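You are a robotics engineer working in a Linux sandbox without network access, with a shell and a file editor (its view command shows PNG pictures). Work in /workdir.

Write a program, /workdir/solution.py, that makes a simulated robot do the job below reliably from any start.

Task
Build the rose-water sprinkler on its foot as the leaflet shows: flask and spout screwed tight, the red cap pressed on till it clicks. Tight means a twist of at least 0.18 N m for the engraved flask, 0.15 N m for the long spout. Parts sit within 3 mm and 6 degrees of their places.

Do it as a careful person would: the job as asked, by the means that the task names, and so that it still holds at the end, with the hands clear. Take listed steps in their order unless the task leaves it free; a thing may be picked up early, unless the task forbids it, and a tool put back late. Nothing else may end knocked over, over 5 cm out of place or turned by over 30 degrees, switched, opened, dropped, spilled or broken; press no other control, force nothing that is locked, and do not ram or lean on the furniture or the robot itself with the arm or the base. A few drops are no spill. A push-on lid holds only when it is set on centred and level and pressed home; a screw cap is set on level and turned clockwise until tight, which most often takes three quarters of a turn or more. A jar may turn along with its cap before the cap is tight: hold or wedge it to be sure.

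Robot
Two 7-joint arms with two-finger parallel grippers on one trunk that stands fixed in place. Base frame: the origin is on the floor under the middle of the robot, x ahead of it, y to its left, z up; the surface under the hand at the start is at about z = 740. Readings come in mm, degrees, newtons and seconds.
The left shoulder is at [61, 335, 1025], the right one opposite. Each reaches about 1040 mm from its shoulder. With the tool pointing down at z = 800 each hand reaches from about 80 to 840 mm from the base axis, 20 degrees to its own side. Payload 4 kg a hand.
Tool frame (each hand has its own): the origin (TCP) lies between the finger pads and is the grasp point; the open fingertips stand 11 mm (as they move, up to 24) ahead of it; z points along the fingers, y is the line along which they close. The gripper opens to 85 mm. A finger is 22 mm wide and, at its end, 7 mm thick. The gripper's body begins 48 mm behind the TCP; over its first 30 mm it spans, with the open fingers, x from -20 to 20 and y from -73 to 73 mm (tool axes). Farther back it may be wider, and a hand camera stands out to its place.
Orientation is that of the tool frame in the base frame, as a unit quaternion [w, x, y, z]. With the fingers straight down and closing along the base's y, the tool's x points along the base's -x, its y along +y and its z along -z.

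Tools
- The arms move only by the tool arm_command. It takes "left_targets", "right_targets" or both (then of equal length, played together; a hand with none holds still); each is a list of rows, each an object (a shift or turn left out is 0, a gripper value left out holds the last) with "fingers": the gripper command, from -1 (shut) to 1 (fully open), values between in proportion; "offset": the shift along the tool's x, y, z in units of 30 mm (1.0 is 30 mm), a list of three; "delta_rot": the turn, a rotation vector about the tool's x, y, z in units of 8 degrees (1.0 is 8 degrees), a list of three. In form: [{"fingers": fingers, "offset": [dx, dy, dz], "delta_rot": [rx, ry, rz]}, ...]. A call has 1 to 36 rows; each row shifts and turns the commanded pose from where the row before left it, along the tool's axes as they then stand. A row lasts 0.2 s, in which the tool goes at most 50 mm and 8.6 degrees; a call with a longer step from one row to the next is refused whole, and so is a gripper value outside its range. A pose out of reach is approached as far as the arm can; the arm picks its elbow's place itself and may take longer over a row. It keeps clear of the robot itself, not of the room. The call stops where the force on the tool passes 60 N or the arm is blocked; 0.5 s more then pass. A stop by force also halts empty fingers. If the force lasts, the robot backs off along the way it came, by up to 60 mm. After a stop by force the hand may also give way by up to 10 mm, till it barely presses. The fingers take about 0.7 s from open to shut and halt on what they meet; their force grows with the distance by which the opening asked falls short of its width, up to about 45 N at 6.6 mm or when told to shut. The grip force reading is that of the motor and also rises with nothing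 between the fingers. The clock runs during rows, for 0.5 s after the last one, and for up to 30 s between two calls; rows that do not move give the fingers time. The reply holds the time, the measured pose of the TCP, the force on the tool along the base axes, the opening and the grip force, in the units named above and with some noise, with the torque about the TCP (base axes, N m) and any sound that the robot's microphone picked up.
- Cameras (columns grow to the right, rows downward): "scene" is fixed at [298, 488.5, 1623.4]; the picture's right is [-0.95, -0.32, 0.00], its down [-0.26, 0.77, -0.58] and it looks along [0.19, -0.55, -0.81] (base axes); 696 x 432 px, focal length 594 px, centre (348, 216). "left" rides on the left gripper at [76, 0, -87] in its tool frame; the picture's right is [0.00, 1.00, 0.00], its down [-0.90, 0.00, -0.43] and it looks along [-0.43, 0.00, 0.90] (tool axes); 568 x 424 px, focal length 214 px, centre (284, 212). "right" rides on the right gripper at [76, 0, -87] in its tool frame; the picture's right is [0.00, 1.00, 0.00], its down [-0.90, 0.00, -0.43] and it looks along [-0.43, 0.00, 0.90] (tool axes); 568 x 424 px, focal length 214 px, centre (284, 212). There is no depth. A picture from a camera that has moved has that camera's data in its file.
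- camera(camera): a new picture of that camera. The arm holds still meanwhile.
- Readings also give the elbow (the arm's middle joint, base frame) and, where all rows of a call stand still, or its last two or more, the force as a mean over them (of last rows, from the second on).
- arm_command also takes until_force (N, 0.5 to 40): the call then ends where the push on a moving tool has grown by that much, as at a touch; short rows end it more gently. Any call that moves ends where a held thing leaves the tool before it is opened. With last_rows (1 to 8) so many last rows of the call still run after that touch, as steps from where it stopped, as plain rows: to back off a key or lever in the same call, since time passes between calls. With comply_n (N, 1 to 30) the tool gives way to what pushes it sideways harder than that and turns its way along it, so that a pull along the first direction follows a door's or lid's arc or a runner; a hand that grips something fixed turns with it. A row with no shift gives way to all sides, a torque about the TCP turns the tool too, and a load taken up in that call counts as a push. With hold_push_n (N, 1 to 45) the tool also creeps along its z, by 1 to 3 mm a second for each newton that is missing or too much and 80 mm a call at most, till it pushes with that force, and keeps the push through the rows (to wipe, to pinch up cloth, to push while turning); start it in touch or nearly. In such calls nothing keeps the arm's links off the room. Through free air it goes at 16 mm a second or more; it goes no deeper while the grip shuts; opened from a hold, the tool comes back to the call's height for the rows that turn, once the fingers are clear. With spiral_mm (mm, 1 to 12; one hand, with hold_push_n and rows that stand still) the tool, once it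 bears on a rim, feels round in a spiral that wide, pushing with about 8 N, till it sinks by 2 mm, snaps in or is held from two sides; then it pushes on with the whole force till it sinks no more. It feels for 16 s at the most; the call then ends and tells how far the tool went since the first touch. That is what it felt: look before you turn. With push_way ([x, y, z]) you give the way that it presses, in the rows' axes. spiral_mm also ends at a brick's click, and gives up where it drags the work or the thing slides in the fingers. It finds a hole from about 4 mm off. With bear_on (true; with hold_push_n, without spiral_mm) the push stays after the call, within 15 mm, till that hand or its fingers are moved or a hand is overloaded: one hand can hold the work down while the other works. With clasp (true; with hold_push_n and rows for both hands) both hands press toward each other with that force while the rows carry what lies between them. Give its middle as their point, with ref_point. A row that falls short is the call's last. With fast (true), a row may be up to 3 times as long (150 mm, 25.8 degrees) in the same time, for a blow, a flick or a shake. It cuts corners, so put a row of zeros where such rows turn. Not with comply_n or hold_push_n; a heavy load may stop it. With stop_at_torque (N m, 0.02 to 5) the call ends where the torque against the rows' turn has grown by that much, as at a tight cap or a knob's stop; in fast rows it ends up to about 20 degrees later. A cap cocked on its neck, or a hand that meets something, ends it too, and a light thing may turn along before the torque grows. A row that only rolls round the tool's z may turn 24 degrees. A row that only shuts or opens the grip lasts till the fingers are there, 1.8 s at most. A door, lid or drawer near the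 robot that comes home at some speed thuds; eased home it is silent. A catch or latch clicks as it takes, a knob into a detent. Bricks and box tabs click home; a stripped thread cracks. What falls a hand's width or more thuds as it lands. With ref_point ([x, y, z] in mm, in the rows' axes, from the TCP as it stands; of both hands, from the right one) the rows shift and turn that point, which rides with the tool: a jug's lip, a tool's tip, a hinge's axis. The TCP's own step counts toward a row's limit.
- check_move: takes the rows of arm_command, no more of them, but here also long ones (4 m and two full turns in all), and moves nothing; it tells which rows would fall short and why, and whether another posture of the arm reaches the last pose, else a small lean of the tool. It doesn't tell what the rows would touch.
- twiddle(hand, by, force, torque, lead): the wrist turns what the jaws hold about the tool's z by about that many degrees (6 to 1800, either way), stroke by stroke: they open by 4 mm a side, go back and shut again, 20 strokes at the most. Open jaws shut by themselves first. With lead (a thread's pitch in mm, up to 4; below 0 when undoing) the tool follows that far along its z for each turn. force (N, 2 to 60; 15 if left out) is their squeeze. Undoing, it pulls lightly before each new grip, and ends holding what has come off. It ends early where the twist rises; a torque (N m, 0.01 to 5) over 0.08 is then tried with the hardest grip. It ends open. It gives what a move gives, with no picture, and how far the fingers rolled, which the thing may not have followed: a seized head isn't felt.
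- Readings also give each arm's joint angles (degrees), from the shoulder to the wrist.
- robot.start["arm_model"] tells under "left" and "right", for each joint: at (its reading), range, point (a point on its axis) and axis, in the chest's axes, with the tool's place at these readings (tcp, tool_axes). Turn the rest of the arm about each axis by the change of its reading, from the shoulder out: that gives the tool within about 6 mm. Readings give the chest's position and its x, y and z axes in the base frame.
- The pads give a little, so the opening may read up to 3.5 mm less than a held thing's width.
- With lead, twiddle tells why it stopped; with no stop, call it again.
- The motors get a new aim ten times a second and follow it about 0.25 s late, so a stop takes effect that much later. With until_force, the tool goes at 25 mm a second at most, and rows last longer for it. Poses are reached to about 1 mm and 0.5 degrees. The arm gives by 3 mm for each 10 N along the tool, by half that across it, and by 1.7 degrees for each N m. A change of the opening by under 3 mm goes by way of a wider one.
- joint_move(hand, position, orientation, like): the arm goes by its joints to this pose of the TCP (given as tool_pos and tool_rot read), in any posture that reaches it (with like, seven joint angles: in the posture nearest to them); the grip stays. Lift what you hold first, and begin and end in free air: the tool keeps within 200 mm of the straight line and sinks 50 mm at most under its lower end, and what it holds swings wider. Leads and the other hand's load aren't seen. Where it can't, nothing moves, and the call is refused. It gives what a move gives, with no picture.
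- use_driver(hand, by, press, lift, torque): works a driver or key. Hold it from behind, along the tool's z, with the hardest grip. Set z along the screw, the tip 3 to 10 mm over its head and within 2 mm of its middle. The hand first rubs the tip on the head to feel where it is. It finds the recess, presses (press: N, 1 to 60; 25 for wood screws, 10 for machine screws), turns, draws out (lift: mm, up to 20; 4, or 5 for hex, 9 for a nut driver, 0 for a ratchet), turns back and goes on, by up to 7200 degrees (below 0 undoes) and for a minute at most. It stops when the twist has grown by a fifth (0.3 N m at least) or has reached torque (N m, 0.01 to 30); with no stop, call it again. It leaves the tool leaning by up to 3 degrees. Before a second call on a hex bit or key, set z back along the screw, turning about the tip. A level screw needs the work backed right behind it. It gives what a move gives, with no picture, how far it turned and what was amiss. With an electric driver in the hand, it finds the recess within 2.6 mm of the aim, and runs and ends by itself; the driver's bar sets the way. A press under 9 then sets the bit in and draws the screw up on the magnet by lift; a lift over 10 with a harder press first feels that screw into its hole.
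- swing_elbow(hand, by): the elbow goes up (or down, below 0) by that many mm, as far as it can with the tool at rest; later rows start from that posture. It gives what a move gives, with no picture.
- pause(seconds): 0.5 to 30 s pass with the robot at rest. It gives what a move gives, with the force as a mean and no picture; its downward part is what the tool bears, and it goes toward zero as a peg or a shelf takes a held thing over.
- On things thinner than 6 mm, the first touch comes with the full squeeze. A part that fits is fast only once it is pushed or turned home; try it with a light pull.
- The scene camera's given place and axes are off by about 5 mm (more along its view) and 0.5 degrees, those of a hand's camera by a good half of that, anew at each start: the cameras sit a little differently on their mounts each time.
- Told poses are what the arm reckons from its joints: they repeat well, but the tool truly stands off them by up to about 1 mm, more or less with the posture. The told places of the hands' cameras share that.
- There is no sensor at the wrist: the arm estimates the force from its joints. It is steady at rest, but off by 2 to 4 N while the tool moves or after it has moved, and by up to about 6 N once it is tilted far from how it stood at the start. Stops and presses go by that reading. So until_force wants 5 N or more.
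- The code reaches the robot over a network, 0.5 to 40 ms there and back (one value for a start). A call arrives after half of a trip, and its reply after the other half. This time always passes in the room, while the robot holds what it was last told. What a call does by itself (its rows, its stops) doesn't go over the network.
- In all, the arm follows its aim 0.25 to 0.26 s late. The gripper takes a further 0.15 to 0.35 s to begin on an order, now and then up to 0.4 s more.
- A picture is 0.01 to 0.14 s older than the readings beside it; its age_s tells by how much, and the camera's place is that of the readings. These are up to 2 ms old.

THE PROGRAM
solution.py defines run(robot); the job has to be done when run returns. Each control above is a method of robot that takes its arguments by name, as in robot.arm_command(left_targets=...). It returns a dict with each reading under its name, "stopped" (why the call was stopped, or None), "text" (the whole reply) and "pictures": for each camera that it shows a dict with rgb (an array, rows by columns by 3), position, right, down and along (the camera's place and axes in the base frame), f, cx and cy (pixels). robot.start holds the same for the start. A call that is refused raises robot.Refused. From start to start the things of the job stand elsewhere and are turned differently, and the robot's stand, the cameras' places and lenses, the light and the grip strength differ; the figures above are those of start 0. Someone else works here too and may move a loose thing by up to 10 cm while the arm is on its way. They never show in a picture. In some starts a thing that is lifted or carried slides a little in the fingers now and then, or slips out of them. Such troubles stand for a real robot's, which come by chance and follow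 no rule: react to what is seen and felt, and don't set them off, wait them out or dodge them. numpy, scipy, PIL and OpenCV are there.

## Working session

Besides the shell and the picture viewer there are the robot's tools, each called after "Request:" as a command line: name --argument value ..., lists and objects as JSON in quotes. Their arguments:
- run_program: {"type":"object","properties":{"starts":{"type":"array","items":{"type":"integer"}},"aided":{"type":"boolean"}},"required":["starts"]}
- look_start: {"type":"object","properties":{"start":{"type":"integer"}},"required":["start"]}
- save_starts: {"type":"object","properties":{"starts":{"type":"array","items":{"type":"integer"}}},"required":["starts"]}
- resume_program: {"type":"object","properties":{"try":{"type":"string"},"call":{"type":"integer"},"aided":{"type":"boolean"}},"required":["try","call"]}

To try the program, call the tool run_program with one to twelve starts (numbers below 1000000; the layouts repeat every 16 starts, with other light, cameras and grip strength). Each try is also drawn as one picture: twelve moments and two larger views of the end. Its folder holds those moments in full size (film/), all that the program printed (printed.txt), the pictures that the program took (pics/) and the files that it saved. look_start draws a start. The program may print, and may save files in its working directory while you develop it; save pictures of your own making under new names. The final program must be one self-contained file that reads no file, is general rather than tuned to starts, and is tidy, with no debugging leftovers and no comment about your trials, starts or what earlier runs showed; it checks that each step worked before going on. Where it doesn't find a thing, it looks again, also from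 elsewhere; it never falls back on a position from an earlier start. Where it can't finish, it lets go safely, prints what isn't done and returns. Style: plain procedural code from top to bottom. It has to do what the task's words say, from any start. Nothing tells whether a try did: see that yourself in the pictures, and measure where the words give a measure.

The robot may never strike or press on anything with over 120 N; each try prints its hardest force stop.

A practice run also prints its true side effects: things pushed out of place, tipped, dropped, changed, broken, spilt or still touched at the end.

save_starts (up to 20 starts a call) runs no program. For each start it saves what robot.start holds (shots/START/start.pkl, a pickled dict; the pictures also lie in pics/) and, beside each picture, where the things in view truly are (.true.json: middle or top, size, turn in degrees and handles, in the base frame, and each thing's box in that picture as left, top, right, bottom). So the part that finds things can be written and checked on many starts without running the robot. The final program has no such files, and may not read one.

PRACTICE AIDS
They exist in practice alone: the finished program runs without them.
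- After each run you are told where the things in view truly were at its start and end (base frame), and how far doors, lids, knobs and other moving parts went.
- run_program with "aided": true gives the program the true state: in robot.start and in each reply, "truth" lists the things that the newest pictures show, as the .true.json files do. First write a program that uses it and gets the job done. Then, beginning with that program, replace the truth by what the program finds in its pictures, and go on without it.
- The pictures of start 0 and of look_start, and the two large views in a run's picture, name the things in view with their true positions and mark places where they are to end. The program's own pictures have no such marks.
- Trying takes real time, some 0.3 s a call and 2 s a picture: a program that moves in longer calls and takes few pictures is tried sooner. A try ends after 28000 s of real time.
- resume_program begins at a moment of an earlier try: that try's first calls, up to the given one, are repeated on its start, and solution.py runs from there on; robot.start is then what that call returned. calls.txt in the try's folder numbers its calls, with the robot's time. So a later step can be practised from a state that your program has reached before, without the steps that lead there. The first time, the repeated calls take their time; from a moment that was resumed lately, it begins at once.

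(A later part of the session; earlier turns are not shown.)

Request:
run_program --starts '[18,24]' --aided true

```text
start 18: the program ran to its end; ended at 142 s after 64 calls; force stops 0; side effects: none; picture: runs/011_start18/film.png
truly, at the start (base frame, mm): fluted cup middle [530.0, 239.0, 758.0], turned -122.0 degrees; blue ring middle [594.0, -198.0, 758.0], turned -14.0 degrees; engraved flask middle [693.0, 134.0, 769.0], turned 95.0 degrees; long spout middle [565.0, -120.0, 806.0], turned -90.0 degrees; red cap middle [691.0, -115.0, 752.0], turned 73.0 degrees; sprinkler foot middle [515.0, 30.0, 779.0], turned -90.0 degrees; red work board middle [515.0, 30.0, 751.0], turned -90.0 degrees; tumbler middle [575.0, -332.0, 769.0], turned -90.0 degrees; tumbler middle [575.0, -413.0, 769.0], turned -90.0 degrees; tumbler middle [656.0, -332.0, 769.0], turned -90.0 degrees
truly, at the end (base frame, mm): fluted cup middle [530.0, 239.0, 758.0], turned -122.0 degrees; blue ring middle [594.0, -198.0, 758.0], turned -14.0 degrees; engraved flask middle [693.0, 134.0, 769.0], turned 95.0 degrees; long spout middle [565.0, -120.0, 806.0], turned -90.0 degrees; red cap middle [691.0, -115.0, 752.0], turned 73.0 degrees; brown carton left bottom flap middle [388.0, -640.0, 748.0], turned to 0.0 degrees (shut 90.0, open 0.0); brown carton front bottom flap middle [384.0, -670.0, 742.0], turned to 0.0 degrees (shut 90.0, open 0.0); brown carton left wall middle [465.0, -640.0, 748.0], turned to 2.0 degrees (shut 90.0, open 0.0); tumbler middle [575.0, -494.0, 769.0], turned -90.0 degrees; tumbler middle [575.0, -413.0, 769.0], turned -90.0 degrees; brown carton middle [465.0, -670.0, 742.0], turned -90.0 degrees; tumbler middle [575.0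, -332.0, 769.0], turned -90.0 degrees; brown carton left top flap middle [543.0, -640.0, 748.0], turned to 0.0 degrees (shut 90.0, open 0.0); brown carton front top flap middle [547.0, -670.0, 742.0], turned to 0.0 degrees (shut 90.0, open 0.0); tumbler middle [656.0, -494.0, 769.0], turned -90.0 degrees; tumbler middle [656.0, -413.0, 769.0], turned -90.0 degrees
truly, parts that move: brown carton left top flap turns from 90 (shut) to 0 (open) degrees: 0 at the start, 0 to 0 on the way, 0 at the end; brown carton left bottom flap turns from 90 (shut) to 0 (open) degrees: 0 at the start, 0 to 0 on the way, 0 at the end; brown carton front bottom flap turns from 90 (shut) to 0 (open) degrees: 0 at the start, 0 to 0 on the way, 0 at the end; brown carton left wall turns from 90 (shut) to 0 (open) degrees: 2 at the start, 2 to 2 on the way, 2 at the end; brown carton front top flap turns from 90 (shut) to 0 (open) degrees: 0 at the start, 0 to 0 on the way, 0 at the end

start 24: the program ran to its end; ended at 144 s after 60 calls; force stops 0; side effects: none; picture: runs/011_start24/film.png
truly, at the start (base frame, mm): fluted cup middle [393.0, 168.0, 758.0], turned -80.0 degrees; blue ring middle [336.0, -298.0, 752.0], turned 100.0 degrees; engraved flask middle [677.0, 85.0, 763.0], turned 83.0 degrees; long spout middle [515.0, -220.0, 806.0], turned -90.0 degrees; red cap middle [419.0, 1.0, 764.0], turned -170.0 degrees; sprinkler foot middle [465.0, -70.0, 779.0], turned -90.0 degrees; red work board middle [465.0, -70.0, 751.0], turned -90.0 degrees; unfinished tray middle [675.0, 425.0, 761.0], turned -150.0 degrees; tumbler middle [525.0, -432.0, 769.0], turned -90.0 degrees; tumbler middle [606.0, -432.0, 769.0], turned -90.0 degrees
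truly, at the end (base frame, mm): fluted cup middle [393.0, 168.0, 758.0], turned -80.0 degrees; blue ring middle [336.0, -298.0, 752.0], turned 100.0 degrees; engraved flask middle [677.0, 85.0, 763.0], turned 83.0 degrees; long spout middle [515.0, -220.0, 806.0], turned -90.0 degrees; red cap middle [419.0, 1.0, 764.0], turned -170.0 degrees; tumbler middle [525.0, -432.0, 769.0], turned -90.0 degrees; tumbler middle [525.0, -513.0, 769.0], turned -90.0 degrees; tumbler middle [525.0, -594.0, 769.0], turned -90.0 degrees; tumbler middle [606.0, -432.0, 769.0], turned -90.0 degrees; tumbler middle [606.0, -513.0, 769.0], turned -90.0 degrees; brown carton left bottom flap middle [338.0, -740.0, 748.0], turned to 0.0 degrees (shut 90.0, open 0.0); brown carton left wall middle [415.0, -740.0, 748.0], turned to 2.0 degrees (shut 90.0, open 0.0); tumbler middle [606.0, -594.0, 769.0], turned -90.0 degrees; brown carton front bottom flap middle [334.0, -770.0, 742.0], turned to 0.0 degrees (shut 90.0, open 0.0); brown carton left top flap middle [493.0, -740.0, 748.0], turned to 0.0 degrees (shut 90.0, open 0.0); brown carton middle [415.0, -770.0, 742.0], turned -90.0 degrees
truly, parts that move: brown carton left bottom flap turns from 90 (shut) to 0 (open) degrees: 0 at the start, 0 to 0 on the way, 0 at the end; brown carton left wall turns from 90 (shut) to 0 (open) degrees: 2 at the start, 2 to 2 on the way, 2 at the end; brown carton front bottom flap turns from 90 (shut) to 0 (open) degrees: 0 at the start, 0 to 0 on the way, 0 at the end; brown carton left top flap turns from 90 (shut) to 0 (open) degrees: 0 at the start, 0 to 0 on the way, 0 at the end
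```

```bash
cd /workdir; ls runs; cat $(ls -d runs/* | tail -1)/log.txt | cut -c1-220 | grep -v "^pic"
```

```text
002_start0
003_start0
004_start15
005_start9
006_start9
007_start9
008_start9
009_start9
010_start9
011_start18
011_start24
travel left [ 475.  100. 1020.] [ 475.  100. 1020.] want [  8.8  23.9 -32.2  84.8  15.7  72.1 137.1] got [9.2, 25.0, -32.3, 83.6, 16.6, 72.5, 136.4] 1.6 None
travel right [ 475. -240. 1020.] [ 475. -240. 1020.] want [-32.8  25.7 -67.   94.5  26.9  73.  141.1] got [-30.8, 27.7, -65.4, 92.9, 28.2, 73.3, 141.0] 3.0 None
travel left [ 330.  470. 1020.] [ 330.  470. 1020.] want [-27.4   1.7   0.  110.   -0.   68.3 147.4] got [-28.8, 1.7, -0.9, 109.9, -0.3, 68.4, 148.0] 5.6 None
travel right [465. -70. 985.] [465. -70. 985.] want [ 14.7  28.3 -28.4  83.8  13.8  71.3 115.3] got [14.5, 29.4, -29.1, 82.8, 14.6, 71.6, 115.2] 8.4 None
travel right [465. -70. 885.] [465. -70. 885.] want [ 16.5  34.7 -25.4  93.4  17.2  55.9 112.4] got [15.5, 35.9, -27.0, 92.5, 18.6, 56.3, 111.2] 10.0 None
travel right [465. -70. 885.] [465. -70. 885.] want [ 16.5  34.7 -25.4  93.4  17.2  55.9  -7.6] got [16.8, 35.3, -24.6, 92.8, 16.7, 55.6, -6.8] 16.8 None
travel right [465. -70. 885.] [465. -70. 885.] want [  16.5   34.7  -25.4   93.4   17.2   55.9 -127.6] got [17.7, 35.0, -23.2, 92.9, 15.9, 55.2, -126.2] 23.6 None
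travel right [ 342.5 -273.9  878. ] [ 342.5 -273.9  878. ] want [ -27.8   17.7  -47.9  129.    20.2   40.7 -139.4] got [-23.9, 18.0, -42.9, 128.1, 19.5, 40.1, -137.6] 26.2 None
travel right [ 314.3 -310.5  838. ] [ 314.3 -310.5  838. ] want [-29.6  20.2 -42.5 137.7  27.8  30.   -5.6] got [-30.3, 21.9, -43.4, 136.8, 30.9, 30.5, -8.4] 33.5 None
travel right [ 336. -298.  793.] [ 336. -298.  793.] want [-16.8  29.1 -30.8 136.7  40.2  22.7 101.3] got [-17.9, 30.4, -31.7, 136.0, 42.0, 23.0, 100.0] 39.8 None
travel right [ 527.5 -241.7  936. ] [ 527.5 -241.7  936. ] want [ -7.1  30.4 -27.6  90.2  15.3  63.1  95.8] got [-7.1, 31.4, -28.1, 89.3, 16.2, 63.5, 95.5] 43.3 None
travel right [ 490. -220.  896.] [ 490. -220.  896.] want [ -5.2  30.  -28.6 100.1  17.2  54.3 -30.4] got [-3.7, 30.5, -26.1, 99.2, 15.7, 54.0, -28.5] 50.4 None
travel right [ 330. -470. 1020.] [ 330. -470. 1020.] want [-27.4   1.6   0.  110.   -0.   68.3 147.4] got [-31.1, 1.9, -3.9, 109.8, 0.5, 68.4, 146.6] 60.1 None
travel left [465. -70. 985.] [465. -70. 985.] want [ 34.2  39.6 -21.6  62.8  13.7  80.  106.4] got [34.1, 40.3, -22.1, 62.2, 14.5, 80.0, 105.8] 63.8 None
travel left [465. -70. 885.] [465. -70. 885.] want [ 33.8  44.4 -20.8  73.1  15.8  65.3 104.2] got [33.6, 45.1, -21.3, 72.4, 16.6, 65.5, 103.6] 65.3 None
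travel left [465. -70. 885.] [465. -70. 885.] want [ 33.8  44.4 -20.8  73.1  15.8  65.3 -15.8] got [34.8, 44.6, -18.7, 72.6, 14.3, 65.0, -14.6] 72.1 None
travel left [465. -70. 885.] [465. -70. 885.] want [  33.8   44.4  -20.8   73.1   15.8   65.3 -135.8] got [33.9, 45.0, -20.8, 72.5, 16.1, 65.4, -135.7] 79.0 None
travel left [393. 143. 874.] [393. 143. 874.] want [   5.2   26.2  -32.8  113.3   19.5   45.9 -139. ] got [6.3, 26.8, -30.9, 112.6, 18.8, 45.6, -137.6] 81.6 None
travel left [371.3 180.5 834. ] [371.3 180.5 834. ] want [  1.7  27.6 -31.9 122.6  24.6  36.  -20.9] got [2.0, 28.5, -31.4, 121.6, 24.9, 36.3, -21.1] 88.3 None
travel left [393. 168. 789.] [393. 168. 789.] want [  7.1  35.2 -26.1 120.2  29.7  30.8  95. ] got [6.5, 36.2, -26.6, 119.5, 30.6, 30.9, 94.5] 94.9 None
travel left [683.5 109.1 893. ] [683.5 109.1 893. ] want [ 14.   57.4 -17.3  43.1  14.7  81.   79.2] got [13.7, 58.1, -18.4, 42.5, 15.9, 81.2, 78.6] 99.1 None
travel left [652.9  78.5 928. ] [652.9  78.5 853. ] want [ 16.8  53.1 -17.9  45.9  14.3  82.7 -44.6] got [17.5, 53.1, -15.5, 45.8, 12.5, 82.1, -43.6] 108.4 None
travel left [677.  85. 933.] [677.  85. 833.] want [ 16.9  56.9 -17.1  36.6  14.2  87.8  63. ] got [16.6, 57.5, -17.7, 36.0, 14.7, 87.8, 62.9] 116.7 None
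travel left [431.5  22.7 933. ] [431.5  22.7 886. ] want [ 22.4  31.4 -27.   89.1  15.3  63.2  67.1] got [21.8, 32.3, -27.8, 88.3, 15.9, 63.4, 67.0] 122.2 None
travel left [394.   1. 846.] [394.   1. 846.] want [ 28.5  36.8 -24.6  98.5  19.3  49.  -61.6] got [28.3, 37.7, -24.9, 97.7, 19.8, 49.1, -61.7] 130.2 None
travel left [419.   1. 826.] [419.   1. 801.] want [ 28.   40.3 -23.   95.7  19.8  48.   45.6] got [27.6, 41.2, -23.6, 95.1, 20.8, 48.2, 44.9] 136.4 None
travel left [ 330.  470. 1020.] [ 330.  470. 1020.] want [-27.4   1.7   0.  110.   -0.   68.3 147.4] got [-26.6, 1.6, 0.8, 110.0, 0.1, 68.4, 147.1] 143.8 None
```

```bash
cd /workdir; cat > dm.py <<'E'
import sys,pickle,cv2,numpy as np,glob
# dm.py out cols scale run idx...
out,cols,sc,run=sys.argv[1],int(sys.argv[2]),float(sys.argv[3]),sys.argv[4]
ims=[]
for i in sys.argv[5:]:
    d=pickle.load(open(glob.glob(f'runs/{run}*/data/%03d.pkl'%int(i))[0],'rb'))
    im=cv2.resize(d['pic']['rgb'][:370,:,::-1],None,fx=sc,fy=sc,interpolation=cv2.INTER_AREA if sc<1 else cv2.INTER_CUBIC)
    cv2.putText(im,f"{i} {d['hand']} {d['tag']}",(3,12),0,.45,(0,255,255),1);ims.append(im)
while len(ims)%cols: ims.append(ims[0]*0)
cv2.imwrite(out,np.vstack([np.hstack(ims[i:i+cols]) for i in range(0,len(ims),cols)]))
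E
grep ^pic runs/011_start18/log.txt | tr '\n' ';'; python3 dm.py v/a.png 3 1 011_start18 3 4 5 6 9 12 14 16 22;  python3 dm.py v/b.png 3 1 011_start24 9 10 11 21 22 23
```

```text
pic 1 left start;pic 2 right start;pic 3 left survey;pic 4 right survey;pic 5 right foot;pic 6 right foot;pic 7 right foot;pic 8 right foot;pic 9 right blue ring;pic 10 right blue ring;pic 11 right blue ring;pic 12 right red cap;pic 13 right red cap;pic 14 right red cap;pic 15 right long spout;pic 16 right long spout;pic 17 left foot;pic 18 left foot;pic 19 left foot;pic 20 left foot;pic 21 left fluted cup;pic 22 left fluted cup;pic 23 left fluted cup;pic 24 left engraved flask;pic 25 left engraved flask;pic 26 left engraved flask;
```

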